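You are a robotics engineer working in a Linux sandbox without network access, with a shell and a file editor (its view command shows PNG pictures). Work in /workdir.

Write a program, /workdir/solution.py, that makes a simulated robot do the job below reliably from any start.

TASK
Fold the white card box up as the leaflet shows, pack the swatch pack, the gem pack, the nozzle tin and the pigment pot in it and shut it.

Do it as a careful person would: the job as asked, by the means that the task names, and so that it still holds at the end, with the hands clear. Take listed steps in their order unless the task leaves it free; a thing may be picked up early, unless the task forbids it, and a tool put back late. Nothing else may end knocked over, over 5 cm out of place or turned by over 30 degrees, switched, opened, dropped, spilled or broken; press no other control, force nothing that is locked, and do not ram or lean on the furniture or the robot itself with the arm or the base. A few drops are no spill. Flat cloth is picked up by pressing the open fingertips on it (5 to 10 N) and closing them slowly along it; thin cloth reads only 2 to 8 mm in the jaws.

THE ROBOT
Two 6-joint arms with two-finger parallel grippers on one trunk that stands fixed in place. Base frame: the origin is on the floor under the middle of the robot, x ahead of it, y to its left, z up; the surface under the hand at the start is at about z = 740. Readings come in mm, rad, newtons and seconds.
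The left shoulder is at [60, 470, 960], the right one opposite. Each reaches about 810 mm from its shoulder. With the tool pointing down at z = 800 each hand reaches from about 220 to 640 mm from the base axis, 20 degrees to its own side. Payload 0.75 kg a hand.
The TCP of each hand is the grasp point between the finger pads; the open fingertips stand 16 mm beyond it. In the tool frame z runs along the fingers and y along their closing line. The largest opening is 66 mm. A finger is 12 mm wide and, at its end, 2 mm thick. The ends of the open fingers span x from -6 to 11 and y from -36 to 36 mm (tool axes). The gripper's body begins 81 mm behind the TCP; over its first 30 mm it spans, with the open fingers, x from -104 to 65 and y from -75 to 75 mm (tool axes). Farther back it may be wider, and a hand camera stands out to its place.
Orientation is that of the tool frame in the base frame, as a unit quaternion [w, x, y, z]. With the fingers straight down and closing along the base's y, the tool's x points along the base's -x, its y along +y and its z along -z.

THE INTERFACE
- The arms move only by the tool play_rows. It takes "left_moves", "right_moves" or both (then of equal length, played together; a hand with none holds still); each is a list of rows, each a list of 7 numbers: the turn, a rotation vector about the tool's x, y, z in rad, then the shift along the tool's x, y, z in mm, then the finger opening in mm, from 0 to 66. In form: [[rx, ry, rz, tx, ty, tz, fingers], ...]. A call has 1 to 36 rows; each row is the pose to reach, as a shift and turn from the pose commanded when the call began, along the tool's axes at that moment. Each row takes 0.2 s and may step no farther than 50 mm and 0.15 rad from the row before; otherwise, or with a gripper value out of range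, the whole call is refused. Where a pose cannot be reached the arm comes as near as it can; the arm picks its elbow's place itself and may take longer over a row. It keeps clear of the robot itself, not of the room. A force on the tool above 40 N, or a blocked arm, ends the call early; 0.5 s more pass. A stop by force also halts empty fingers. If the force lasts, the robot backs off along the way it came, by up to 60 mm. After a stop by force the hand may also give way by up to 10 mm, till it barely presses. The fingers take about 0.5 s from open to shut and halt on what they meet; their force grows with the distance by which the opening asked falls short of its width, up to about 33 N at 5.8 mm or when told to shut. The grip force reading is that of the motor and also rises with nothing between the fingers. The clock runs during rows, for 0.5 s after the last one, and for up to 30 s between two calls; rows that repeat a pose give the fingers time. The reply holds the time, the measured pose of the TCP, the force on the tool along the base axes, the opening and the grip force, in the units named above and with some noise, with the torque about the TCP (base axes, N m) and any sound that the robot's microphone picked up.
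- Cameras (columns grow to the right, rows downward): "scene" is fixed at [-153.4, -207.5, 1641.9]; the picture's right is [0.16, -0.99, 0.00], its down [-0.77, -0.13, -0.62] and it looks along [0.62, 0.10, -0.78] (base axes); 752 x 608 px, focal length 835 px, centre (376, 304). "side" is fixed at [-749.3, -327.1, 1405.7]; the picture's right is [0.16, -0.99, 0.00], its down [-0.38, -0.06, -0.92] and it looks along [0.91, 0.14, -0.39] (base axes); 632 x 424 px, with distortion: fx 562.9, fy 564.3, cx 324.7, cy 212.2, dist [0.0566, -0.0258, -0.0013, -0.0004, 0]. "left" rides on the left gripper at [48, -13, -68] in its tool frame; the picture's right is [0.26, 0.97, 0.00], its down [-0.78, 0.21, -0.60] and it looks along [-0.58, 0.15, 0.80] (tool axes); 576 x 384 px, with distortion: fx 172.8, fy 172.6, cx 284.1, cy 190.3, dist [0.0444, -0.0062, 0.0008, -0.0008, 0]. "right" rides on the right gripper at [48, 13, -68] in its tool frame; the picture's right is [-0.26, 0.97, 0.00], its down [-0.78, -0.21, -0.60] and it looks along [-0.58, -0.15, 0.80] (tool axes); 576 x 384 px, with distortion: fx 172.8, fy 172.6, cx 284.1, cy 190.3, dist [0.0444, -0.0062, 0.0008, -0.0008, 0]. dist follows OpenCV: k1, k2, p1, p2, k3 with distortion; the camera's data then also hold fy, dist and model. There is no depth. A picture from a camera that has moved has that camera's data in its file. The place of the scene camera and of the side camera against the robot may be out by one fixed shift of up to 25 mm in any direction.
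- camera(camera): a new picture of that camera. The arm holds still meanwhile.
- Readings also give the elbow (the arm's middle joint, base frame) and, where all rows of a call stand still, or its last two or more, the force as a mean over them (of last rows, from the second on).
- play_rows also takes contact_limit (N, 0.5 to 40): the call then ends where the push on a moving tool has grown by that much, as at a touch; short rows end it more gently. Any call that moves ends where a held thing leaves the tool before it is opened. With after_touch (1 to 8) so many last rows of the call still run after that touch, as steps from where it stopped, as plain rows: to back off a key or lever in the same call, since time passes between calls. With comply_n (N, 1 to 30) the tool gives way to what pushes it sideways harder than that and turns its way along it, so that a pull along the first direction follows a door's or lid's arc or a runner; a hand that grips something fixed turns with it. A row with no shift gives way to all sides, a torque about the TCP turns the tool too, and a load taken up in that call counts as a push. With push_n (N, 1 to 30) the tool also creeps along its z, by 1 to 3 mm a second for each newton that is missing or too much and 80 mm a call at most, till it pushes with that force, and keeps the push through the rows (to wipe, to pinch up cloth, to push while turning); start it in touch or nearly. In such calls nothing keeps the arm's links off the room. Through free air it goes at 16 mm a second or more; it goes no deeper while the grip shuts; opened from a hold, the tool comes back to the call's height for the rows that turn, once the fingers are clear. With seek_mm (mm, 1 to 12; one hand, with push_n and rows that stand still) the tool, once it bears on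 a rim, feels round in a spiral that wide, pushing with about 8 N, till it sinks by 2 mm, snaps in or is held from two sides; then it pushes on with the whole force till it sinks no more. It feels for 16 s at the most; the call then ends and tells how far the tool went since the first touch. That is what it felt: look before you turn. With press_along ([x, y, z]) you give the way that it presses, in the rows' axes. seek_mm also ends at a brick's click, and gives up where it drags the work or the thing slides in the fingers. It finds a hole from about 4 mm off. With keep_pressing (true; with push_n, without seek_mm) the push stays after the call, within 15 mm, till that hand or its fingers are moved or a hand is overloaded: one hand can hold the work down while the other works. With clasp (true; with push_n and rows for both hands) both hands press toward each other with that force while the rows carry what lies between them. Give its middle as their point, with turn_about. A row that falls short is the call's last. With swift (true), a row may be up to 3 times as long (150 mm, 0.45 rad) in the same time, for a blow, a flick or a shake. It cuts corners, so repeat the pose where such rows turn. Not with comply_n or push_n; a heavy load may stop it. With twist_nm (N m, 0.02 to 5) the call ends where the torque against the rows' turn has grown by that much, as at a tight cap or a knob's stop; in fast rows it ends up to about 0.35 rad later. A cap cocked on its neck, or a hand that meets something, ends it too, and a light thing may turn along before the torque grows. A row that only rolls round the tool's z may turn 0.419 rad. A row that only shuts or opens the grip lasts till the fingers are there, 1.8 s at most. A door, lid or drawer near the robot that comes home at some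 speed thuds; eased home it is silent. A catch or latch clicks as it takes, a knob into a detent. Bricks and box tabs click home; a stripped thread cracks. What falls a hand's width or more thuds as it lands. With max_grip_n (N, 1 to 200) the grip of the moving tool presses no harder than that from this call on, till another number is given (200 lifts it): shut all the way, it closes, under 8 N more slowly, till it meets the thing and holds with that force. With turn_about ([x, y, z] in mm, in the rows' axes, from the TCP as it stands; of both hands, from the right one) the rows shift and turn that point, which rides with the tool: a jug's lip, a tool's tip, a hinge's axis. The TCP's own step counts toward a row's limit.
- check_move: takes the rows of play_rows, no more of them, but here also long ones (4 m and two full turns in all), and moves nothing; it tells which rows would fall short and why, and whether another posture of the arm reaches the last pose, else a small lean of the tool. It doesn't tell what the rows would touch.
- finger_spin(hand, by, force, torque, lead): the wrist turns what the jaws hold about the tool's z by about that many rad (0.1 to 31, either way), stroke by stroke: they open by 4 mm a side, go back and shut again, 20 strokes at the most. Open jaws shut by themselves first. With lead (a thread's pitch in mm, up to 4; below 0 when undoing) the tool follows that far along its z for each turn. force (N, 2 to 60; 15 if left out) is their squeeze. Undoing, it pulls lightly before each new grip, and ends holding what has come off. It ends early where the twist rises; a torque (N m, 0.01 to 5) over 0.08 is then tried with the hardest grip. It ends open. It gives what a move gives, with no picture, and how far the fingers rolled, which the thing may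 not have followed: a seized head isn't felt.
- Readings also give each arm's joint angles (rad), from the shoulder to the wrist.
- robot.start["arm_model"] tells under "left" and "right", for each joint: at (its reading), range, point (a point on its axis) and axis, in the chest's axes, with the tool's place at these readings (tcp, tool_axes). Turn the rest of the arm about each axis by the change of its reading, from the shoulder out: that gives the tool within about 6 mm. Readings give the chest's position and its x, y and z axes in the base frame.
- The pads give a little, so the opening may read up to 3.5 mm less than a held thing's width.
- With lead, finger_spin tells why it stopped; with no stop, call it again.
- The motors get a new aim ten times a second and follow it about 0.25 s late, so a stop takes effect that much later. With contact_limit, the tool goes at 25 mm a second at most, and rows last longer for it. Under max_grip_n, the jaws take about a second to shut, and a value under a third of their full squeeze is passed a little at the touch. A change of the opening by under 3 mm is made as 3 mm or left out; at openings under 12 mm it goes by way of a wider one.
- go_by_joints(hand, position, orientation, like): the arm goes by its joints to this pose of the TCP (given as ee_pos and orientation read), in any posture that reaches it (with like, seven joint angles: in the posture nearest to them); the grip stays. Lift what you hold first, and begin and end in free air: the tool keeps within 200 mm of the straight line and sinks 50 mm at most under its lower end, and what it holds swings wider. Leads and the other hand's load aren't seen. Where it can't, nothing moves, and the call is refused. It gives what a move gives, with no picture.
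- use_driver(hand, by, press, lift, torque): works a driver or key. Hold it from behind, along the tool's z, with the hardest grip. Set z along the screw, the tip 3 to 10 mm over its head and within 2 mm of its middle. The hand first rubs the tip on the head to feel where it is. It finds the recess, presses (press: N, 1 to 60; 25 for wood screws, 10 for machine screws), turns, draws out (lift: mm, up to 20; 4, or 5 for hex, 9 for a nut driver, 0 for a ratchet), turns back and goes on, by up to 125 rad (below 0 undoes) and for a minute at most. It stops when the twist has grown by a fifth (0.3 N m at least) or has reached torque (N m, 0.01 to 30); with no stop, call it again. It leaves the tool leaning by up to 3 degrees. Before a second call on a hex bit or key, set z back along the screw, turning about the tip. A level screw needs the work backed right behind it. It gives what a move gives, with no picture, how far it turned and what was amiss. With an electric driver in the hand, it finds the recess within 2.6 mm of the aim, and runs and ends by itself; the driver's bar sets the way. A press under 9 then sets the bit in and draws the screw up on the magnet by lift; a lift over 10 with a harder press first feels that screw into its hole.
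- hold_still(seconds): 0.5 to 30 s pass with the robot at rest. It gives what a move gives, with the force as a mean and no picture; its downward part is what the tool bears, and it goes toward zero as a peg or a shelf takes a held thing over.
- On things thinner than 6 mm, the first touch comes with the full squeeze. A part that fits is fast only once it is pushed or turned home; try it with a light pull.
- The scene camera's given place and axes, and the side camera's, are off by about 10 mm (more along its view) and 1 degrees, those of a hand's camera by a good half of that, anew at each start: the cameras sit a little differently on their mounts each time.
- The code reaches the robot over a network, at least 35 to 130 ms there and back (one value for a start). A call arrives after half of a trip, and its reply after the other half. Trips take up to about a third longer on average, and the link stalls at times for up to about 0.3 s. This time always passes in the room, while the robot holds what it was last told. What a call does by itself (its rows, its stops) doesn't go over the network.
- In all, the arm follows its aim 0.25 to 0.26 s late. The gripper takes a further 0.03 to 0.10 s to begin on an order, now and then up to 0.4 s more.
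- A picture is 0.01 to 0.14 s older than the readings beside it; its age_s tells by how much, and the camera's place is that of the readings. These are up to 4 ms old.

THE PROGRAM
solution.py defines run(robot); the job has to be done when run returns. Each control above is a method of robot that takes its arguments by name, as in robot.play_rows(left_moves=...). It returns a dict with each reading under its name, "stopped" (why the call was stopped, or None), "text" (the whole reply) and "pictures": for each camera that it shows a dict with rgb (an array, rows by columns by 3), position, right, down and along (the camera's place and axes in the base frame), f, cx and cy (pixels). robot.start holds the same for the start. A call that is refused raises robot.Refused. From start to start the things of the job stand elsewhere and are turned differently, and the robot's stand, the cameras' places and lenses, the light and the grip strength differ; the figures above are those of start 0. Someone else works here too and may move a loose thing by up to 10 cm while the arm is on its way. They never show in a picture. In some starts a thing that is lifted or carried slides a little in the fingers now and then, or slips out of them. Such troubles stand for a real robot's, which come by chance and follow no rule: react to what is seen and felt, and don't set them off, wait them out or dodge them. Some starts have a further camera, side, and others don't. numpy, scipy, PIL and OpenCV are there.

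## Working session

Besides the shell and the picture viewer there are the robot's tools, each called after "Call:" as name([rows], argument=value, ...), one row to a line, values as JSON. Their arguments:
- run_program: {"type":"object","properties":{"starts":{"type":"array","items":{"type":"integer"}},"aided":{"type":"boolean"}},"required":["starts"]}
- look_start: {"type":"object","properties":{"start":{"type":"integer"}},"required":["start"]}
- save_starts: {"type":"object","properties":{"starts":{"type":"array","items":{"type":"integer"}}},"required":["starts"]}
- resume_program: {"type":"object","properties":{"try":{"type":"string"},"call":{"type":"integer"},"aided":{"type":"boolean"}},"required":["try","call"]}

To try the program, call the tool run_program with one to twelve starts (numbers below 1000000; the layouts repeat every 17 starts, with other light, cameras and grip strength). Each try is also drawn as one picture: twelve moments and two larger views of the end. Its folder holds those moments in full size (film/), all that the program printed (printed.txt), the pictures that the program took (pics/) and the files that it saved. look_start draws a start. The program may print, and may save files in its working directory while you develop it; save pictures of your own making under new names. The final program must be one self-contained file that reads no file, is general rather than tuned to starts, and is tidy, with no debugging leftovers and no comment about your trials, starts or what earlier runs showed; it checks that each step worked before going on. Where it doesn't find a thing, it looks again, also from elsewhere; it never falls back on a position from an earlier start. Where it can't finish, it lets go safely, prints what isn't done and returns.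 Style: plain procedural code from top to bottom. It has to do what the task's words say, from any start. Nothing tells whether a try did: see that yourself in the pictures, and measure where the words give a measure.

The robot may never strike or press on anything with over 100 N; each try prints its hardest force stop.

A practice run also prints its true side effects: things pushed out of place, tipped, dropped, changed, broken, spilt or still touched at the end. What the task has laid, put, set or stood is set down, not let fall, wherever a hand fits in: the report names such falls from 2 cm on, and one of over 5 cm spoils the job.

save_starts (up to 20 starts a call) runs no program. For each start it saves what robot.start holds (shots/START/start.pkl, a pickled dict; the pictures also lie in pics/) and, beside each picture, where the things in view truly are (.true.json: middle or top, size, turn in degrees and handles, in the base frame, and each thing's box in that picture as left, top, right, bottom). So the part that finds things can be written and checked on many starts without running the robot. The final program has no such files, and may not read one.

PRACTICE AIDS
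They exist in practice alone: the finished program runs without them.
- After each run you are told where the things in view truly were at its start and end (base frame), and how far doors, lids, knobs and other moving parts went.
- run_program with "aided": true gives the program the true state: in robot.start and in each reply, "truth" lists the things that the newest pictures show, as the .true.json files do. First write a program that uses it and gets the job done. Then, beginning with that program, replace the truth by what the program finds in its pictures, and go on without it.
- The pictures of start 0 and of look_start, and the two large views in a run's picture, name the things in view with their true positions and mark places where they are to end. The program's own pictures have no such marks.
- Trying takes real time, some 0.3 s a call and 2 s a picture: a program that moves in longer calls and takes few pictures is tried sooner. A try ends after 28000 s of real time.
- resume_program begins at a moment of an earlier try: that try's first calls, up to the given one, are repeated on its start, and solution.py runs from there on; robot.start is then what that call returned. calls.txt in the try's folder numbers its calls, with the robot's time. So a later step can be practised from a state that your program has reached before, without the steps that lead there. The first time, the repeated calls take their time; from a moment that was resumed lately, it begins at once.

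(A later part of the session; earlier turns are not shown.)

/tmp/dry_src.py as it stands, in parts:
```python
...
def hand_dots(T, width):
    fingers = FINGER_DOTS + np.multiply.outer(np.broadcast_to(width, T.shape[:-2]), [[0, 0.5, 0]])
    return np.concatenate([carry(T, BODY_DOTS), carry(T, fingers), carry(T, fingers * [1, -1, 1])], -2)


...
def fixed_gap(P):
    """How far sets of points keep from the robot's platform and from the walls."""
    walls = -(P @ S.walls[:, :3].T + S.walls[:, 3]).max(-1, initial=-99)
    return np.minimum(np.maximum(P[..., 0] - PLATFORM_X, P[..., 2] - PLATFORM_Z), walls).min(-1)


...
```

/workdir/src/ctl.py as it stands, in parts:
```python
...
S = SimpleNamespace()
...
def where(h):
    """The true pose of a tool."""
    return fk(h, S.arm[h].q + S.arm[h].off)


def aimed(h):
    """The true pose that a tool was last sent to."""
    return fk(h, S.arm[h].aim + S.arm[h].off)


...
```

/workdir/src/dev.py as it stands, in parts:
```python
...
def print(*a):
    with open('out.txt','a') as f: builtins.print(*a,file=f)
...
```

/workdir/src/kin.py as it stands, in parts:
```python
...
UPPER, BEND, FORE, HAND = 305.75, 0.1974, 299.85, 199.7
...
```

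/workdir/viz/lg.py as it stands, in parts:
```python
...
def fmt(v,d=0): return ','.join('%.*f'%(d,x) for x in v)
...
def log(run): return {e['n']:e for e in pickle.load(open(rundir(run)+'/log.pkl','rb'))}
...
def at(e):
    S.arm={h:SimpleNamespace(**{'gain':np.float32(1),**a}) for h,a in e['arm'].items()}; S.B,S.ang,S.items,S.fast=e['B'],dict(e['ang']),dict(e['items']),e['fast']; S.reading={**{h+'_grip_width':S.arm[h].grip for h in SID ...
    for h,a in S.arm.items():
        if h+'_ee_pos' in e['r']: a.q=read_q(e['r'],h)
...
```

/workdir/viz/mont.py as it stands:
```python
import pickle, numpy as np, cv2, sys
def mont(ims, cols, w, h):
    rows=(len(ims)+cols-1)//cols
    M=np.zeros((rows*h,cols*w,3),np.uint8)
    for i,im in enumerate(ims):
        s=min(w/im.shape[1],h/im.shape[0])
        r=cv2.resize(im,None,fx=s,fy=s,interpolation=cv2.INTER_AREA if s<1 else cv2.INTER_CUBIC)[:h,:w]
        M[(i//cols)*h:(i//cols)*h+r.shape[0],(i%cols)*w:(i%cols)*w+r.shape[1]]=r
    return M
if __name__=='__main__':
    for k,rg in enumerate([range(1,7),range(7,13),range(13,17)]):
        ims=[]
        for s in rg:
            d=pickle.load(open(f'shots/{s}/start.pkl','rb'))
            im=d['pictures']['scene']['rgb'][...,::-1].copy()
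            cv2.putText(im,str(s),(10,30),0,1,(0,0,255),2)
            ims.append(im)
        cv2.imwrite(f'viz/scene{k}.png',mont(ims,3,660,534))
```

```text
truly, parts that move: white card box right side turns from 90 (shut) to 0 (open) degrees: -0 at the start, -0 to 141.8 on the way, 89.5 at the end; white card box right back ear turns from 90 (shut) to 0 (open) degrees: 0 at the start, -14.9 to 149.8 on the way, 89.6 at the end; white card box right front ear turns from 90 (shut) to 0 (open) degrees: -0 at the start, -14.9 to 158.5 on the way, 89.6 at the end; white card box back wall turns from 90 (shut) to 0 (open) degrees: -0 at the start, -0.1 to 90.5 on the way, 87.8 at the end; white card box front wall turns from 90 (shut) to 0 (open) degrees: -0 at the start, -0.1 to 94.8 on the way, 89.5 at the end; white card box wall top turns from 90 (shut) to 0 (open) degrees: -0 at the start, -0 to 90.3 on the way, 89 at the end; white card box inner wall turns from 90 (shut) to 0 (open) degrees: -0 at the start, -0 to 124.8 on the way, 90.2 at the end; white card box right lid wing turns from 90 (shut) to 0 (open) degrees: 0 at the start, 0 to 152.7 on the way, 88 at the end
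Trying again: stopped in row 4 (left hand): the held thing left the tool; the commanded pose is now the measured one
Trying again: stopped in row 8 (left hand): the held thing left the tool; the commanded pose is now the measured one
Trying again: the inner wall does not go down past the ears
Trying again: stopped in row 5 (left hand): the force on the tool passed its limit at 45 N (the readings are from after the stop); the commanded pose is now the measured one
Trying again: the jaws have lost the edge of the left lid wing
Trying again: the jaws have lost the edge of the lid flap
The box is folded, packed and shut.

start 157: the program ran to its end; ended at 1685 s after 840 calls; force stops 0; side effects: none; picture: runs/096_start157/film.png
truly, at the start (base frame, mm): white card box middle [304.0, -179.0, 741.0], turned 167.0 degrees; swatch pack middle [544.0, -46.0, 750.0], turned -107.0 degrees; white card box inside top [304.0, -181.0, 743.0], turned 167.0 degrees; gem pack middle [692.0, 161.0, 750.0], turned -146.0 degrees; nozzle tin middle [382.0, 65.0, 750.0], turned -130.0 degrees; pigment pot middle [536.0, 91.0, 751.0], turned 39.0 degrees; white card box left side middle [414.0, -204.0, 741.0], turned to -0.0 degrees (shut 90.0, open 0.0); white card box left back ear middle [391.0, -304.0, 741.0], turned to 0.0 degrees (shut 90.0, open 0.0); white card box left front ear middle [437.0, -105.0, 741.0], turned to -0.0 degrees (shut 90.0, open 0.0); white card box back wall middle [281.0, -280.0, 741.0], turned to -0.0 degrees (shut 90.0, open 0.0); white card box left lid wing middle [358.0, -401.0, 741.0], turned to 0.0 degrees (shut 90.0, open 0.0); box leaflet middle [580.0, -480.0, 873.0], turned -134.0 degrees; white card box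 front wall middle [327.0, -79.0, 741.0], turned to -0.0 degrees (shut 90.0, open 0.0); white card box lid middle [259.0, -375.0, 741.0], turned to 0.0 degrees (shut 90.0, open 0.0); white card box wall top middle [334.0, -49.0, 741.0], turned to -0.0 degrees (shut 90.0, open 0.0); white card box inner wall middle [341.0, -21.0, 741.0], turned to -0.0 degrees (shut 90.0, open 0.0)
truly, at the end (base frame, mm): white card box middle [398.0, -19.0, 741.0], turned 177.0 degrees; swatch pack middle [365.0, -45.0, 753.0], turned 88.0 degrees; white card box inside top [398.0, -21.0, 743.0], turned 177.0 degrees; gem pack middle [429.0, -57.0, 753.0], turned 87.0 degrees; nozzle tin middle [431.0, 8.0, 753.0], turned 144.0 degrees; pigment pot middle [366.0, 17.0, 754.0], turned -43.0 degrees; box leaflet middle [580.0, -480.0, 873.0], turned -134.0 degrees; white card box right back ear middle [337.0, -90.0, 768.0], turned to 89.5 degrees (shut 90.0, open 0.0); white card box back wall middle [394.0, -97.0, 768.0], turned to 87.6 degrees (shut 90.0, open 0.0); white card box wall top middle [401.0, 54.0, 794.0], turned to 91.4 degrees (shut 90.0, open 0.0); white card box right front ear middle [344.0, 57.0, 768.0], turned to 89.6 degrees (shut 90.0, open 0.0); white card box left back ear middle [451.0, -95.0, 768.0], turned to 89.5 degrees (shut 90.0, open 0.0)
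truly, parts that move: white card box left side turns from 90 (shut) to 0 (open) degrees: -0 at the start, -0 to 142.1 on the way, 89.5 at the end; white card box left back ear turns from 90 (shut) to 0 (open) degrees: 0 at the start, -12.4 to 162.8 on the way, 89.5 at the end; white card box left front ear turns from 90 (shut) to 0 (open) degrees: -0 at the start, -12.2 to 162.8 on the way, 89.6 at the end; white card box back wall turns from 90 (shut) to 0 (open) degrees: -0 at the start, -0.1 to 90.5 on the way, 87.6 at the end; white card box left lid wing turns from 90 (shut) to 0 (open) degrees: 0 at the start, 0 to 157.5 on the way, 90.5 at the end; white card box front wall turns from 90 (shut) to 0 (open) degrees: -0 at the start, -0.1 to 91.3 on the way, 89.5 at the end; white card box lid turns from 90 (shut) to 0 (open) degrees: 0 at the start, -0.1 to 92.8 on the way, 92.8 at the end; white card box wall top turns from 90 (shut) to 0 (open) degrees: -0 at the start, -0 to 92.8 on the way, 91.4 at the end
Trying again: the nozzle tin is not in the jaws
The box is folded, packed and shut.

start 158: the program ran to its end; ended at 1581 s after 817 calls; force stops 0; side effects: none; picture: runs/096_start158/film.png
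truly, at the start (base frame, mm): white card box middle [487.0, -49.0, 741.0], turned -165.0 degrees; swatch pack middle [616.0, 344.0, 750.0], turned 20.0 degrees; white card box inside top [487.0, -51.0, 743.0], turned -165.0 degrees; gem pack middle [427.0, 211.0, 750.0], turned -109.0 degrees; nozzle tin middle [299.0, 229.0, 750.0], turned -21.0 degrees; pigment pot middle [395.0, 324.0, 751.0], turned -162.0 degrees; white card box right side middle [378.0, -79.0, 741.0], turned to -0.0 degrees (shut 90.0, open 0.0); white card box right front ear middle [351.0, 20.0, 741.0], turned to -0.0 degrees (shut 90.0, open 0.0); white card box right back ear middle [404.0, -178.0, 741.0], turned to 0.0 degrees (shut 90.0, open 0.0); white card box inner wall middle [445.0, 108.0, 741.0], turned to -0.0 degrees (shut 90.0, open 0.0); white card box front wall middle [460.0, 50.0, 741.0], turned to -0.0 degrees (shut 90.0, open 0.0); white card box wall top middle [452.0, 79.0, 741.0], turned to -0.0 degrees (shut 90.0, open 0.0); white card box back wall middle [514.0, -149.0, 741.0], turned to -0.0 degrees (shut 90.0, open 0.0); white card box right lid wing middle [441.0, -273.0, 741.0], turned to 0.0 degrees (shut 90.0, open 0.0); white card box left front ear middle [569.0, 79.0, 741.0], turned to -0.0 degrees (shut 90.0, open 0.0); white card box left side middle [596.0, -20.0, 741.0], turned to -0.0 degrees (shut 90.0, open 0.0)
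truly, at the end (base frame, mm): white card box middle [403.0, -3.0, 741.0], turned 176.0 degrees; swatch pack middle [369.0, -28.0, 753.0], turned -94.0 degrees; white card box inside top [403.0, -4.0, 743.0], turned 176.0 degrees; gem pack middle [436.0, -37.0, 753.0], turned -95.0 degrees; nozzle tin middle [437.0, 26.0, 753.0], turned 93.0 degrees; pigment pot middle [373.0, 35.0, 754.0], turned -46.0 degrees; white card box wall top middle [408.0, 71.0, 795.0], turned to 90.1 degrees (shut 90.0, open 0.0); white card box right front ear middle [351.0, 74.0, 768.0], turned to 89.6 degrees (shut 90.0, open 0.0); white card box right back ear middle [341.0, -72.0, 768.0], turned to 89.5 degrees (shut 90.0, open 0.0); white card box back wall middle [398.0, -80.0, 768.0], turned to 87.7 degrees (shut 90.0, open 0.0); white card box front wall middle [408.0, 74.0, 768.0], turned to 89.5 degrees (shut 90.0, open 0.0)
truly, parts that move: white card box right side turns from 90 (shut) to 0 (open) degrees: -0 at the start, -0 to 142.5 on the way, 89.4 at the end; white card box right front ear turns from 90 (shut) to 0 (open) degrees: -0 at the start, -17.1 to 151.9 on the way, 89.6 at the end; white card box right back ear turns from 90 (shut) to 0 (open) degrees: 0 at the start, -17 to 158.9 on the way, 89.5 at the end; white card box inner wall turns from 90 (shut) to 0 (open) degrees: -0 at the start, -0 to 115.8 on the way, 89.2 at the end; white card box front wall turns from 90 (shut) to 0 (open) degrees: -0 at the start, -0.1 to 94.7 on the way, 89.5 at the end; white card box wall top turns from 90 (shut) to 0 (open) degrees: -0 at the start, -0 to 91.1 on the way, 90.1 at the end; white card box back wall turns from 90 (shut) to 0 (open) degrees: -0 at the start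, -0.1 to 90.5 on the way, 87.7 at the end; white card box right lid wing turns from 90 (shut) to 0 (open) degrees: 0 at the start, 0 to 152.5 on the way, 88 at the end
Trying again: the nozzle tin is not in the jaws
The box is folded, packed and shut.

start 159: the program ran to its end; ended at 1606 s after 827 calls; force stops 0; side effects: none; picture: runs/096_start159/film.png
truly, at the start (base frame, mm): white card box middle [344.0, -154.0, 741.0], turned -157.0 degrees; swatch pack middle [240.0, 208.0, 750.0], turned 7.0 degrees; white card box inside top [344.0, -156.0, 743.0], turned -157.0 degrees; gem pack middle [465.0, 202.0, 750.0], turned 71.0 degrees; nozzle tin middle [315.0, 293.0, 750.0], turned 91.0 degrees; pigment pot middle [350.0, 156.0, 751.0], turned 134.0 degrees; white card box front wall middle [304.0, -59.0, 741.0], turned to -0.0 degrees (shut 90.0, open 0.0); white card box wall top middle [292.0, -31.0, 741.0], turned to -0.0 degrees (shut 90.0, open 0.0); white card box inner wall middle [281.0, -4.0, 741.0], turned to -0.0 degrees (shut 90.0, open 0.0); white card box right front ear middle [200.0, -103.0, 741.0], turned to -0.0 degrees (shut 90.0, open 0.0); white card box right side middle [239.0, -197.0, 741.0], turned to -0.0 degrees (shut 90.0, open 0.0); white card box left front ear middle [409.0, -16.0, 741.0], turned to -0.0 degrees (shut 90.0, open 0.0); white card box left side middle [448.0, -111.0, 741.0], turned to -0.0 degrees (shut 90.0, open 0.0); white card box back wall middle [383.0, -249.0, 741.0], turned to -0.0 degrees (shut 90.0, open 0.0); white card box right back ear middle [279.0, -292.0, 741.0], turned to 0.0 degrees (shut 90.0, open 0.0); white card box left back ear middle [487.0, -205.0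, 741.0], turned to 0.0 degrees (shut 90.0, open 0.0)
truly, at the end (base frame, mm): white card box middle [393.0, 16.0, 741.0], turned -179.0 degrees; swatch pack middle [361.0, -11.0, 753.0], turned -89.0 degrees; white card box inside top [393.0, 14.0, 743.0], turned -179.0 degrees; gem pack middle [423.0, -16.0, 753.0], turned 91.0 degrees; pigment pot middle [359.0, 52.0, 754.0], turned -49.0 degrees; white card box wall top middle [392.0, 90.0, 795.0], turned to 89.3 degrees (shut 90.0, open 0.0); white card box front wall middle [392.0, 93.0, 768.0], turned to 89.5 degrees (shut 90.0, open 0.0); white card box inner wall middle [393.0, 86.0, 768.0], turned to 89.9 degrees (shut 90.0, open 0.0); white card box lid flap middle [393.0, 81.0, 770.0], turned to 86.3 degrees (shut 90.0, open 0.0); white card box right back ear middle [337.0, -58.0, 768.0], turned to 89.5 degrees (shut 90.0, open 0.0); white card box left front ear middle [450.0, 90.0, 768.0], turned to 89.6 degrees (shut 90.0, open 0.0)
truly, parts that move: white card box front wall turns from 90 (shut) to 0 (open) degrees: -0 at the start, -0.1 to 94.2 on the way, 89.5 at the end; white card box wall top turns from 90 (shut) to 0 (open) degrees: -0 at the start, -0 to 90.4 on the way, 89.3 at the end; white card box inner wall turns from 90 (shut) to 0 (open) degrees: -0 at the start, -0 to 120.9 on the way, 89.9 at the end; white card box right front ear turns from 90 (shut) to 0 (open) degrees: -0 at the start, -14.1 to 146.7 on the way, 89.6 at the end; white card box right side turns from 90 (shut) to 0 (open) degrees: -0 at the start, -0 to 141.6 on the way, 89.5 at the end; white card box left front ear turns from 90 (shut) to 0 (open) degrees: -0 at the start, -14.3 to 162.3 on the way,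 89.6 at the end; white card box left side turns from 90 (shut) to 0 (open) degrees: -0 at the start, -0 to 141.6 on the way, 89.5 at the end; white card box back wall turns from 90 (shut) to 0 (open) degrees: -0 at the start, -0.1 to 90.5 on the way, 87.7 at the end
Trying again: the jaws have lost the edge of the left lid wing
The box is folded, packed and shut.
```

```bash
cd /workdir; sed -n 200,250p src/plan.py; grep -l "robot's body" runs/*/out.txt runs/*/printed.txt 2>/dev/null
```

```text
def stopovers(h, q):
    """Postures above q, beside it and drawn back from it, through which a way may lead."""
    T = fk(h, q + S.arm[h].off)
    inward = unit((shoulder(h) - T[:3, 3]) * [1, 1, 0])
    steps = [z * UP + d * inward for z, d in product((25, 60, 120), (0, 40, 100, 170))] + [-d * T[:3, 2] for d in (50, 110)]
    steps += [z * UP + d * np.cross(UP, inward) for z, d in product((50, 150), (-70, 70))]
    stops, room = reach(h, np.array([shift(step) @ T for step in steps]))
    return list(stops[room > 0]) + [np.r_[q[0] + aside, PARK[1:5], roll] for aside, roll in ((0, q[0]), (0, q[5]), (0.3, q[5]), (-0.3, q[5]))]


def route(h, ends, width):
    """The shortest way by joints between two postures that clears everything, and the room of each kind that it lacks."""
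    need = np.minimum(clearances(h, ends, width).min(1, keepdims=True), 22) - 4
    stops = np.array(ends + stopovers(h, ends[0]) + stopovers(h, ends[1]) + [PARK])
    stops = stops[(clearances(h, stops, width) > need).all(0)]
    cost, lack = np.abs(stops[:, None] - stops) @ [3, 3, 2, 1, 1, 0.7] + 0.3, {}
    while True:
        onward, way = dijkstra(cost, indices=1, return_predecessors=True)[1], [0]
        while way[-1] != 1:
            way.append(onward[way[-1]])
        legs = list(zip(way, way[1:]))
        if all(leg in lack for leg in legs):
            return stops[way[1:]], np.max([lack[leg] for leg in legs], 0)
        for i, j in [leg for leg in legs if leg not in lack]:
            path = np.linspace(stops[i], stops[j], 3 + int(16 * np.abs(stops[i] - stops[j]).max()))
            lack[i, j] = lack[j, i] = np.maximum(need - clearances(h, path, width), 0).max(1)
            cost[[i, j], [j, i]] += 3 * lack[i, j].sum()


def approachable(o):
    """Whether a hand gets from its parking place to the first pose of an option, past the platform, the walls and the leaflet."""
    return route(o.hand, [PARK, reach(o.hand, o.T[0])[0]], o.width[0])[1][:2].max() < 4


def travel(h, T, width=None):
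    """Swing a hand through free air to a pose or to joint angles."""
    a = S.arm[h]
    resync(h)
    width = a.grip if width is None else width
    stops, lack = route(h, [a.aim, reach(h, T)[0] if T.ndim == 2 else T], width)
    if lack[:3].max() > 15:
        raise Trouble('no way is free for the %s hand' % h)
    swing({h: stops}, {h: width})
    resync(h)


def park(h):
    if np.abs(S.arm[h].aim - PARK).max() > 0.01:
        travel(h, PARK)
runs/078_start46/out.txt
runs/092_start131/out.txt
runs/009_start13/printed.txt
runs/082_start112/printed.txt
runs/096_start148/printed.txt
runs/096_start154/printed.txt
```

```bash
cd /workdir && cat > /tmp/t.py <<'E'
exec(open('/workdir/viz/lg.py').read().split("if __name__")[0])
L=log('092_start131')
np.set_printoptions(precision=2,suppress=True)
for n in range(20,31):
    e=L[n]
    if e['call']=='camera': print(n,'camera'); continue
    at(e); h='right'; T=where(h); P=hand_dots(T[None],66)[0]
    print(n,e['by'][-4:],'tcp',fmt(T[:3,3]),'aim',fmt(aimed(h)[:3,3]),'q',S.arm[h].q,'off',S.arm[h].off,'minx',fmt(P[P[:,0].argmin()]),'wrist',fmt(T[:3,3]-HAND*T[:3,2]),'gap %.0f'%fixed_gap(P[None])[0] if len(S.walls) else '',[k for k in e['r'] if 'reach' in k])
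E
sed -i 's/^L=log/S.walls=np.zeros((0,4)); L=log/; s/ if len(S.walls) else .., *\[/,[/' /tmp/t.py; python3 /tmp/t.py; cat runs/096_start148/calls.txt | sed -n 15,45p | tr '\n' ';'
```

```text
20 ['sight_in', 'travel', 'swing', 'play'] tcp 319,-382,1084 aim 320,-381,1085 q [ 0.35 -0.35  1.85 -0.    1.55  0.35] off [-0.   -0.    0.   -0.02 -0.02 -0.02] minx 246,-355,1164 wrist 297,-385,1282 gap 99 []
21 ['sight_in', 'travel', 'swing', 'play'] tcp 319,-382,1084 aim 320,-381,1085 q [ 0.35 -0.35  1.85 -0.    1.55  0.35] off [-0.   -0.    0.   -0.02 -0.02 -0.02] minx 245,-355,1164 wrist 297,-385,1282 gap 99 []
22 camera
23 ['sight_in', 'travel', 'swing', 'play'] tcp 319,-383,1084 aim 320,-381,1085 q [ 0.35 -0.35  1.85  0.    1.55  0.35] off [-0.   -0.    0.   -0.02 -0.02 -0.02] minx 245,-356,1165 wrist 296,-385,1282 gap 99 []
24 camera
25 ['park', 'travel', 'swing', 'play'] tcp 319,-383,1084 aim 320,-381,1085 q [ 0.35 -0.35  1.85  0.    1.55  0.35] off [-0.   -0.    0.   -0.02 -0.02 -0.02] minx 245,-356,1165 wrist 296,-385,1282 gap 99 []
26 ['sight_in', 'travel', 'swing', 'play'] tcp 282,-420,929 aim 283,-421,929 q [-0.18 -0.19  2.33  0.51  1.31 -2.75] off [-0.   -0.    0.   -0.02 -0.02 -0.02] minx 183,-401,1064 wrist 310,-517,1102 gap 62 []
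27 camera
28 ['sight_in', 'travel', 'swing', 'play'] tcp 148,-385,914 aim 142,-365,919 q [ 1.06 -0.62  2.64 -0.16  1.29  0.81] off [-0.   -0.    0.   -0.02 -0.02 -0.02] minx 71,-361,993 wrist 131,-344,1109 gap 44 ['right hand out of reach, approached as far as the arm can']
29 ['park', 'travel', 'resync', 'anchor'] tcp 147,-386,914 aim 148,-385,914 q [ 1.06 -0.62  2.64 -0.16  1.29  0.81] off [-0.   -0.    0.   -0.02 -0.02 -0.02] minx 71,-361,993 wrist 131,-344,1109 gap 44 []
30 ['park', 'travel', 'swing', 'play'] tcp 319,-381,1085 aim 320,-381,1085 q [ 0.36 -0.35  1.85 -0.01  1.55  0.35] off [-0.   -0.    0.   -0.02 -0.02 -0.02] minx 245,-354,1165 wrist 295,-383,1283 gap 99 []
15 14.4 s camera;16 42.3 s play_rows;17 50.1 s play_rows;18 50.9 s play_rows;19 51.0 s camera;20 59.0 s play_rows;21 63.4 s play_rows;22 63.5 s camera;23 71.2 s play_rows;24 71.3 s camera;25 76.4 s play_rows;26 81.2 s play_rows;27 81.3 s camera;28 88.1 s play_rows;29 88.9 s go_by_joints;30 90.9 s play_rows;31 92.9 s play_rows;32 93.0 s camera;33 94.4 s play_rows;34 94.5 s camera;35 95.9 s play_rows;36 96.0 s camera;37 98.2 s play_rows;38 100.2 s play_rows;39 100.3 s camera;40 101.8 s play_rows;41 101.8 s camera;42 103.4 s play_rows;43 103.5 s camera;44 127.4 s play_rows;45 135.2 s play_rows;
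```

View /workdir/runs/096_start148/film.png

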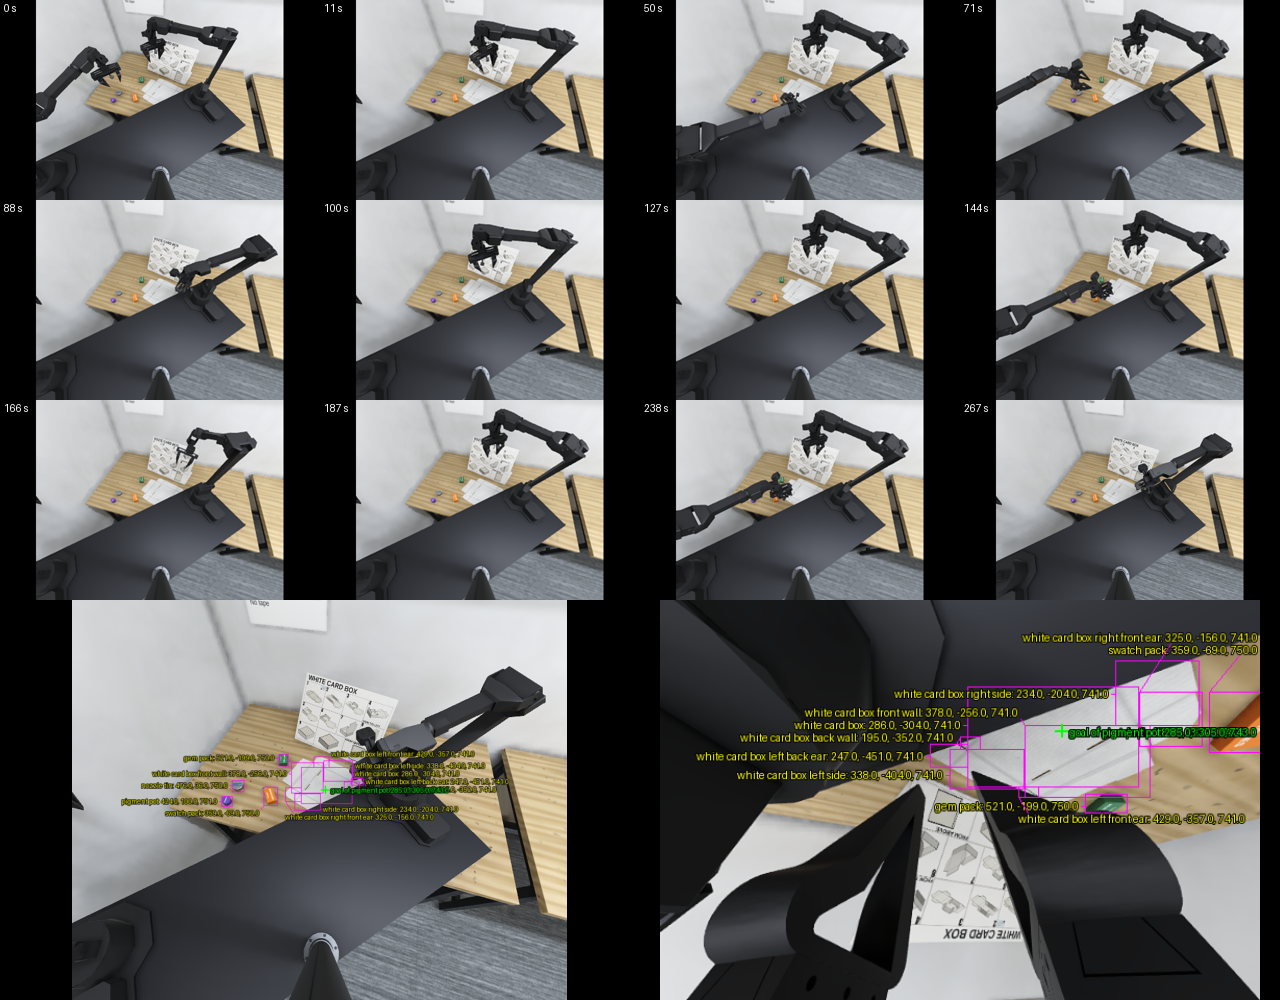

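```bash
cd /workdir && cmp solution.py old/solution_093.py && echo same && wc -l src/*.py solution.py && cat src/look.py
```

```text
same
    97 src/box.py
   187 src/ctl.py
   102 src/dev.py
     1 src/expA.py
    18 src/expB.py
   151 src/find.py
   428 src/fold.py
   101 src/job.py
   147 src/kin.py
   119 src/look.py
   248 src/plan.py
   130 src/see.py
   317 src/task.py
   110 src/vis.py
  2035 solution.py
  4191 total

# ---------------------------------------------------------------- looking

OVERVIEW = np.array([[0.8, -0.2, 1.75, 0, 1.85, 0.8], [0.8, -0.05, 1.6, 0, 1.5, 0.8], [0.65, 0.15, 1.35, 0, 1.25, 0.55]])


def overview(aside=0.0):
    """Pictures of the whole table from high above it."""
    pics = []
    for h in SIDE:
        park(OTHER[h])
        for q in OVERVIEW:
            travel(h, q + aside * np.array([1, 0, 0, -1, 0, 4]), 66)
            pics.append(take(h))
    return pics


def sight_in(count):
    """Calibrate both arms on the flat blank, with views from postures as unlike as may be."""
    options, fits = viewpoints(box_dots()[::3], (15, 30, 45)), []
    for h in SIDE:
        own = [o for o in options if o.hand == h][:250]
        park(OTHER[h])
        for k in range(count if own else 0):
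            used = [v.q for v in S.views + fits if v.hand == h] + [PARK]
            o = max(own, key=lambda o: min(np.linalg.norm((o.q - q)[3:] * [1, 1.5, 0.7]) for q in used) - 0.8 * o.score)
            travel(h, o.q, (66, 30)[k % 2])
            S.pics.append(take(h))
            fits.append(see_flat(S.pics[-1], S.B))
        S.mounts[h] = fit_mount(h, [p for p in S.pics if p['cam'] == h])
    taken = len(S.views) + len(fits)
    if (keep_views(fits) < 2.5).sum() < 0.7 * taken:
        raise Trouble('the views of the flat box do not agree')


def survey(aside):
    """Find the blank, the table, the leaflet and the items, and calibrate the arms."""
    S.pics = overview(aside)
    S.lens, S.mounts = {}, {}
    for h in SIDE:
        own = [p for p in S.pics if p['cam'] == h]
        balance(h, own)
        S.mounts[h] = fit_mount(h, own)
        S.arm[h].mount = MOUNT[h] @ dpose(S.mounts[h][0])
        fingers = np.max([p['open'] for p in own], 0) * (np.arange(len(own[0]['open'])) < own[0]['cy'] + 25)[:, None]
        S.lens[h] = {**own[0], 'open': cv2.erode(fingers, np.ones((15, 15)), borderValue=0)}
    find_blank(S.pics)
    map_room(S.pics)
    sight_in(3)
    map_room(S.pics)
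    note_items(S.pics, ITEMS)


def note_items(pics, names):
    """Take over the places of those of the items named that the pictures show beside the box and not far from where they lay."""
    box = cKDTree(box_dots()[:, :2])
    for name in names:
        for T in find_item(name, pics):
            gone = np.linalg.norm((T - S.items.get(name, T))[:2, 3])
            if box.query(T[:2, 3])[0] > 14 and gone < 135:
                if gone > 25:
                    S.former[name] = S.items[name]
                S.items[name] = T
                break


def seek_item(name):
    for aside in (0.0, 0.15, -0.15):
        found = find_item(name, overview(aside))
        if found:
            S.items[name] = found[0]
            return
    raise Trouble('the %s is not to be seen' % name)


def sure(fit, ranges):
    return fit.share > 0.6 and max(fit.sd[:2]) < 1.5 and all(sum(fit.agree[n] for n in family([name])) >= 12 for name in ranges)


def look(ranges=None, shapes=({},), tilts=(12, 25, 40), twice=False):
    """See where the box stands and how its creases are bent: about as in one of the shapes, those in `ranges` anywhere between two angles."""
    def likeliest(poses):
        fits = [see_box(pics, B, {**S.ang, **shape}, ranges) for B in poses for shape in shapes]
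        return max(fits, key=lambda fit: support(pics, fit.B, fit.angles, list(PANELS)))
    ranges, pics = ranges or {}, []
    options = viewpoints(np.concatenate([box_dots()[::5]] + [box_dots([n]) for n in ranges]), tilts, shapes)
    for count in (1, 2, 3):
        if options:
            o = min(options, key=lambda o: o.score + 0.12 * np.abs(o.q - S.arm[o.hand].aim).sum())
            park(OTHER[o.hand])
            travel(o.hand, o.q, 66)
            pics.append(take(o.hand))
            options = [p for p in options if np.linalg.norm(p.eye - o.eye) > 110]
            if count > bool(twice or ranges or shapes[1:]) or not options:
                fit = likeliest([S.B])
                if sure(fit, ranges):
                    break
    if pics and fit.share < 0.6:
        fit = likeliest([S.B] + search_near(pics))
    if not pics or fit.share < 0.5:
        pics += overview()
        fit = likeliest([S.B] + search_near(pics) + [B for B in search_box(pics, 8) if B[:3, 0] @ S.B[:3, 0] > 0.5])
        if fit.share < 0.4:
            raise Trouble('the box is not to be seen')
    moved = fit.B @ inv(S.B)
    S.items.update({name: moved @ S.items[name] for name in S.packed})
    S.B, S.ang = fit.B, fit.angles
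    note_items(pics, [name for name in ITEMS if name not in S.packed])
    return pics


def check_box(h):
    """Make sure from close by that the box still stands where it was seen."""
    if not S.trusted:
        pic = take(h)
        e = edges_seen(pic, camera_pose(pic), frames(S.B, S.ang), list(PANELS), 9)
        if e.found.sum() < 0.35 * len(e.found) - 10:
            S.trusted = True
            raise Trouble('the box is not where it was')
```

```bash
cd /workdir && cat src/plan.py
```

```text
# ---------------------------------------------------------------- choosing postures that fit

BODY = np.array([[[-24, -76, -96], [26, 76, -71]], [[-138, -25, -133], [15, 25, -93]], [[20, -29, -88], [64, 29, -54]], [[-28, -28, -232], [28, 28, -96]]], float)
PARK = np.array([0.35, -0.35, 1.85, 0.0, 1.55, 0.35])
PLATFORM_X, PLATFORM_Z = 186.0, 862.0
BODY_DOTS = np.concatenate([block_dots(lo, hi) for lo, hi in BODY])
FINGER_DOTS = np.array([[x0 + (x1 - x0) * f, 2 + 26 * f, 16 - 70 * f] for x0, x1 in ((-1.4, -26), (8.5, 26)) for f in (0.25, 0.5, 0.75, 1)])


def carry(T, P):
    """Points P of the frames T (..., 4, 4) in the base frame."""
    return P @ np.swapaxes(T[..., :3, :3], -1, -2) + T[..., None, :3, 3]


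def hand_dots(T, width):
    fingers = FINGER_DOTS + np.multiply.outer(np.broadcast_to(width, T.shape[:-2]), [[0, 0.5, 0]])
    return np.concatenate([carry(T, BODY_DOTS), carry(T, fingers), carry(T, fingers * [1, -1, 1])], -2)


def gaps(T, width, dots):
    """For each tool pose, how near the points come to the hand's body and to its fingers."""
    if dots.size == 0 or T.size == 0:
        return np.full((2,) + T.shape[:-2], 99.0)
    x, y, z = np.moveaxis((dots - T[..., None, :3, 3]).astype(np.float32) @ T[..., :3, :3].astype(np.float32), -1, 0)
    y = np.abs(y)
    body = np.min([np.maximum(np.maximum(np.abs(x - (a[0] + b[0]) / 2) - (b[0] - a[0]) / 2, y - b[1]),
                              np.abs(z - (a[2] + b[2]) / 2) - (b[2] - a[2]) / 2).min(-1) for a, b in BODY.tolist()], 0)
    y, up = y - np.asarray(width, np.float32)[..., None] / 2, np.minimum(16 - z, 68)
    finger = np.max([z - 16, -72 - z, 0.08 * up - y, 0.93 * (y - 2 - 0.39 * up), 0.95 * (x - 8.5 - 0.26 * up), 0.95 * (-1.4 - 0.36 * up - x)], 0)
    return np.array([body, finger.min(-1)])


def reach(h, T):
    """Joint angles for many tool poses, and for each how many mm it has to spare."""
    s = SIDE[h]
    w = T[..., :3, 3] - HAND * T[..., :3, 2] - shoulder(h)
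    far = np.linalg.norm(w, axis=-1)
    e = np.arccos(np.clip((far ** 2 - UPPER ** 2 - FORE ** 2) / (2 * UPPER * FORE), -1, 1))
    a = np.arccos(w[..., 2] / far) - np.arctan2(FORE * np.sin(e), UPPER + FORE * np.cos(e))
    yaw = np.arctan2(w[..., 1], w[..., 0])
    F = Rot.from_euler('ZY', np.stack([yaw, a + e], -1).reshape(-1, 2)).as_matrix().reshape(w.shape + (3,))
    M = np.swapaxes(F, -1, -2) @ T[..., :3, :3]
    q = np.stack([s * yaw, a - BEND, e + BEND, s * np.arctan2(M[..., 1, 2], M[..., 0, 2]), np.arccos(np.clip(M[..., 2, 2], -1, 1)),
                  s * np.arctan2(M[..., 2, 1], -M[..., 2, 0])], -1) - S.arm[h].off
    room = np.min([597 - far, 200 * (Q_HI[1] - 0.01 - q[..., 1]), 150 * (q[..., 4] - 0.2),
                   150 * np.minimum(Q_HI - q, q - Q_LO)[..., 2:].min(-1)], 0)
    return q, room


def forearm_dots(h, T):
    """Points along the forearm, from the wrist back, for tool poses T."""
    wrist = T[..., :3, 3] - HAND * T[..., :3, 2]
    w = wrist - shoulder(h)
    half = np.linalg.norm(w, axis=-1, keepdims=True) / 2
    elbow = shoulder(h) + w / 2 + unit(UP - unit(w) * unit(w)[..., 2:]) * np.sqrt(np.maximum(303 ** 2 - half ** 2, 0))
    return wrist[..., None, :] + (elbow - wrist)[..., None, :] * np.linspace(0, 0.6, 6)[:, None]


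def arm_gaps(h, T, width, others, widths):
    """How much room is left between one arm at each of the poses T and the other arm at each of its poses."""
    own, far = hand_dots(T, width), forearm_dots(OTHER[h], others)
    hands = gaps(others[:, None], widths[:, None], own).min(0) - 10
    return np.min([hands, gaps(others[:, None], widths[:, None], forearm_dots(h, T))[0] - 58, gaps(T, width, far[:, None])[0] - 58], 0)


def room_dots(without=None):
    """Points on the things that no hand may touch."""
    return np.concatenate([S.leaflet] + [apply(T, ITEMS[name]) for name, T in S.items.items() if name != without])


def fixed_gap(P):
    """How far sets of points keep from the robot's platform and from the walls."""
    walls = -(P @ S.walls[:, :3].T + S.walls[:, 3]).max(-1, initial=-99)
    return np.minimum(np.maximum(P[..., 0] - PLATFORM_X, P[..., 2] - PLATFORM_Z), walls).min(-1)


def leaflet_gap(h, T):
    """How far the forearm keeps from the leaflet at tool poses T."""
    return np.minimum(cKDTree(S.leaflet).query(forearm_dots(h, T), distance_upper_bound=200)[0].min(-1), 200) - 55


def leeway(h, T, width, dots, touched=None):
    """The least margins (reach, table, platform, things) of paths T (count, steps, 4, 4); the fingers may meet `touched`."""
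    q, room = reach(h, T)
    margins = np.full((len(T), 4), -99.0)
    margins[:, 0] = room.min(1) - S.slack - 500 * (np.abs(np.diff(q, axis=1, prepend=q[:, :1])).max((1, 2)) > 2)
    ok = margins[:, 0] > 0
    if ok.any():
        P = hand_dots(T[ok], width[ok])
        margins[ok, 1] = P[..., :len(BODY_DOTS), 2].min((1, 2)) - S.B[2, 3] - 7
        margins[ok, 2] = np.minimum(fixed_gap(P), leaflet_gap(h, T[ok])).min(1) - S.slack
    ok = margins[:, :3].min(1) > 0
    margins[ok, 3] = 99
    for k in range(T.shape[1]):
        body, finger = gaps(T[ok, k], width[ok, k], dots[k] if isinstance(dots, list) else dots)
        margins[ok, 3] = np.min([margins[ok, 3], body - 4, 2 * finger], 0)
        if touched is not None:
            margins[ok, 3] = np.minimum(margins[ok, 3], gaps(T[ok, k], width[ok, k], touched[k])[0] - 2)
        ok &= margins[:, 3] > 0
    return margins


def strain(margins):
    """A cost that grows as margins run out."""
    return np.where(margins > 0, np.exp(-np.maximum(margins, 0) / 10), 50 - margins).sum(-1)


def stance(tilt, lean, flip):
    """Fingers down and closing along x, then tilted along y and leaned toward +x (degrees)."""
    return ry(np.radians(lean)) @ rx(np.radians(tilt)) @ np.array([[0, flip, 0], [flip, 0, 0], [0, 0, -1.0]])


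def on_tip(R, point, across=0.0, down=-UP):
    """The tool pose with the lower corner of a fingertip (`across` along the tool's y) at a point."""
    corner = TIP + [5 * np.clip(8 * (down @ R[:, 0]), -1, 1), across, 0]
    return pose(R, np.asarray(point, float) - R @ corner)


def option(h, poses, widths, cost=0.0, **more):
    return SimpleNamespace(hand=h, T=np.array(poses), width=np.broadcast_to(widths, len(poses)).astype(float), cost=cost, **more)


def ranked(options, dots, touched=None):
    """The options that fit, the roomiest first."""
    for h in SIDE:
        own = [o for o in options if o.hand == h]
        if own:
            margins = leeway(h, np.array([o.T for o in own]), np.array([o.width for o in own]), dots, touched)
            for o, m in zip(own, margins):
                o.margins, o.score = m, o.cost + strain(m)
    return sorted([o for o in options if o.score < 50], key=lambda o: o.score)


def best(options, dots, what, check=bool):
    found = next(filter(check, ranked(options, dots)[:25]), None)
    if not found:
        raise Trouble('no posture fits to ' + what)
    return found


def holds(spots, widths, near=None):
    """Ways to press the fingertips down on spots of the box (its own frame)."""
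    out = []
    for h in SIDE if len(spots) else ():
        home = apply(inv(S.B), shoulder(h)) - np.mean(spots, 0)
        for way in np.arctan2(home[1], home[0]) + np.radians([-75, -50, -25, 0, 25, 50, 75]):
            for tilt, flip in product((8, 18, 28, 38), (1, -1)):
                R = rz(way + np.pi / 2) @ stance(tilt, 0, flip)
                for T in [S.B @ on_tip(R, spot) for spot in spots]:
                    cost = tilt / 150 + (0 if near is None else np.linalg.norm((T[:3, 3] - near)[:2]) / 250)
                    out += [option(h, [shift(70 * UP) @ T, T], width, cost + 0.25 * k) for k, width in enumerate(widths)]
    return out


def best_pair(workers, holders, what, shy=0.0, stages=(-1,)):
    """The best way to work with one hand while the other holds, or is at any of these stages of its own way."""
    pick, least = None, 50
    for w in workers[:40]:
        others = [o for o in holders if o.hand != w.hand and o.score + w.score < least][:600]
        if others:
            gap = np.min([arm_gaps(w.hand, w.T, w.width, np.array([o.T[k] for o in others]), np.array([o.width[k] for o in others])).min(1) for k in stages], 0)
            total = w.score + np.array([o.score for o in others]) + 1.5 * strain(gap[:, None]) + shy * np.exp(-gap / 20)
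            if total.min() < least:
                pick, least = (w, others[total.argmin()]), total.min()
    if pick is None:
        raise Trouble('no two postures fit to ' + what)
    return pick


def viewpoints(dots, tilts, shapes=({},)):
    """Tool poses from which a hand's camera sees these points past its fingers, the best first."""
    target, options = dots.mean(0), []
    for h in SIDE:
        home, lens = np.arctan2(*(shoulder(h) - target)[1::-1]), S.lens[h]
        for (way, tilt), roll in product([(0, 0)] + list(product((-70, -25, 25, 70), tilts)), range(0, 360, 30)):
            R = rz(home + np.radians(way + 90)) @ stance(tilt, 0, 1) @ rz(np.radians(roll))
            for far in (220, 280, 350, 440):
                T = pose(R, target - R @ (MOUNT[h][:3, 3] + far * unit([-0.15, 0, 1])))
                seen = np.nan_to_num(pixels(lens['open'], project(lens, T @ S.arm[h].mount, dots))).mean()
                options.append(option(h, [T], 66, 2.5 * (1 - seen) + far / 300 + tilt / 100))
    found = [o for o in ranked(options, np.concatenate([*map(raised_dots, shapes), room_dots()])) if min(o.margins[3] - 20, *o.margins[1:3]) > 20]
    for o in found:
        o.q, o.eye = reach(o.hand, o.T[0])[0], apply(o.T[0], MOUNT[o.hand][:3, 3])
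    return found


def clearances(h, path, width):
    """The room along a joint path: from platform and walls, the leaflet, the other arm, the table, things, and of what is held."""
    T, other = np.array([fk(h, q + S.arm[h].off) for q in path]), OTHER[h]
    dots, P, widths = np.concatenate([raised_dots(), room_dots(S.held)]), hand_dots(T, width), np.full(len(T), width)
    room = [fixed_gap(P) + 10, np.minimum(gaps(T, widths, S.leaflet).min(0) - 25, leaflet_gap(h, T)),
            arm_gaps(h, T, widths, aimed(other)[None], np.array([S.arm[other].grip]))[0] + 10,
            P[..., 2].min(1) - S.B[2, 3] - 25, gaps(T, widths, dots).min(0)]
    if S.held:
        room.append(cKDTree(dots).query(carry(T @ S.in_hand, ITEMS[S.held]))[0].min(1))
    return np.array(room)


def stopovers(h, q):
    """Postures above q, beside it and drawn back from it, through which a way may lead."""
    T = fk(h, q + S.arm[h].off)
    inward = unit((shoulder(h) - T[:3, 3]) * [1, 1, 0])
    steps = [z * UP + d * inward for z, d in product((25, 60, 120), (0, 40, 100, 170))] + [-d * T[:3, 2] for d in (50, 110)]
    steps += [z * UP + d * np.cross(UP, inward) for z, d in product((50, 150), (-70, 70))]
    stops, room = reach(h, np.array([shift(step) @ T for step in steps]))
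    return list(stops[room > 0]) + [np.r_[q[0] + aside, PARK[1:5], roll] for aside, roll in ((0, q[0]), (0, q[5]), (0.3, q[5]), (-0.3, q[5]))]


def route(h, ends, width):
    """The shortest way by joints between two postures that clears everything, and the room of each kind that it lacks."""
    need = np.minimum(clearances(h, ends, width).min(1, keepdims=True), 22) - 4
    stops = np.array(ends + stopovers(h, ends[0]) + stopovers(h, ends[1]) + [PARK])
    stops = stops[(clearances(h, stops, width) > need).all(0)]
    cost, lack = np.abs(stops[:, None] - stops) @ [3, 3, 2, 1, 1, 0.7] + 0.3, {}
    while True:
        onward, way = dijkstra(cost, indices=1, return_predecessors=True)[1], [0]
        while way[-1] != 1:
            way.append(onward[way[-1]])
        legs = list(zip(way, way[1:]))
        if all(leg in lack for leg in legs):
            return stops[way[1:]], np.max([lack[leg] for leg in legs], 0)
        for i, j in [leg for leg in legs if leg not in lack]:
            path = np.linspace(stops[i], stops[j], 3 + int(16 * np.abs(stops[i] - stops[j]).max()))
            lack[i, j] = lack[j, i] = np.maximum(need - clearances(h, path, width), 0).max(1)
            cost[[i, j], [j, i]] += 3 * lack[i, j].sum()


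def approachable(o):
    """Whether a hand gets from its parking place to the first pose of an option, past the platform, the walls and the leaflet."""
    return route(o.hand, [PARK, reach(o.hand, o.T[0])[0]], o.width[0])[1][:2].max() < 4


def travel(h, T, width=None):
    """Swing a hand through free air to a pose or to joint angles."""
    a = S.arm[h]
    resync(h)
    width = a.grip if width is None else width
    stops, lack = route(h, [a.aim, reach(h, T)[0] if T.ndim == 2 else T], width)
    if lack[:3].max() > 15:
        raise Trouble('no way is free for the %s hand' % h)
    swing({h: stops}, {h: width})
    resync(h)


def park(h):
    if np.abs(S.arm[h].aim - PARK).max() > 0.01:
        travel(h, PARK)
```

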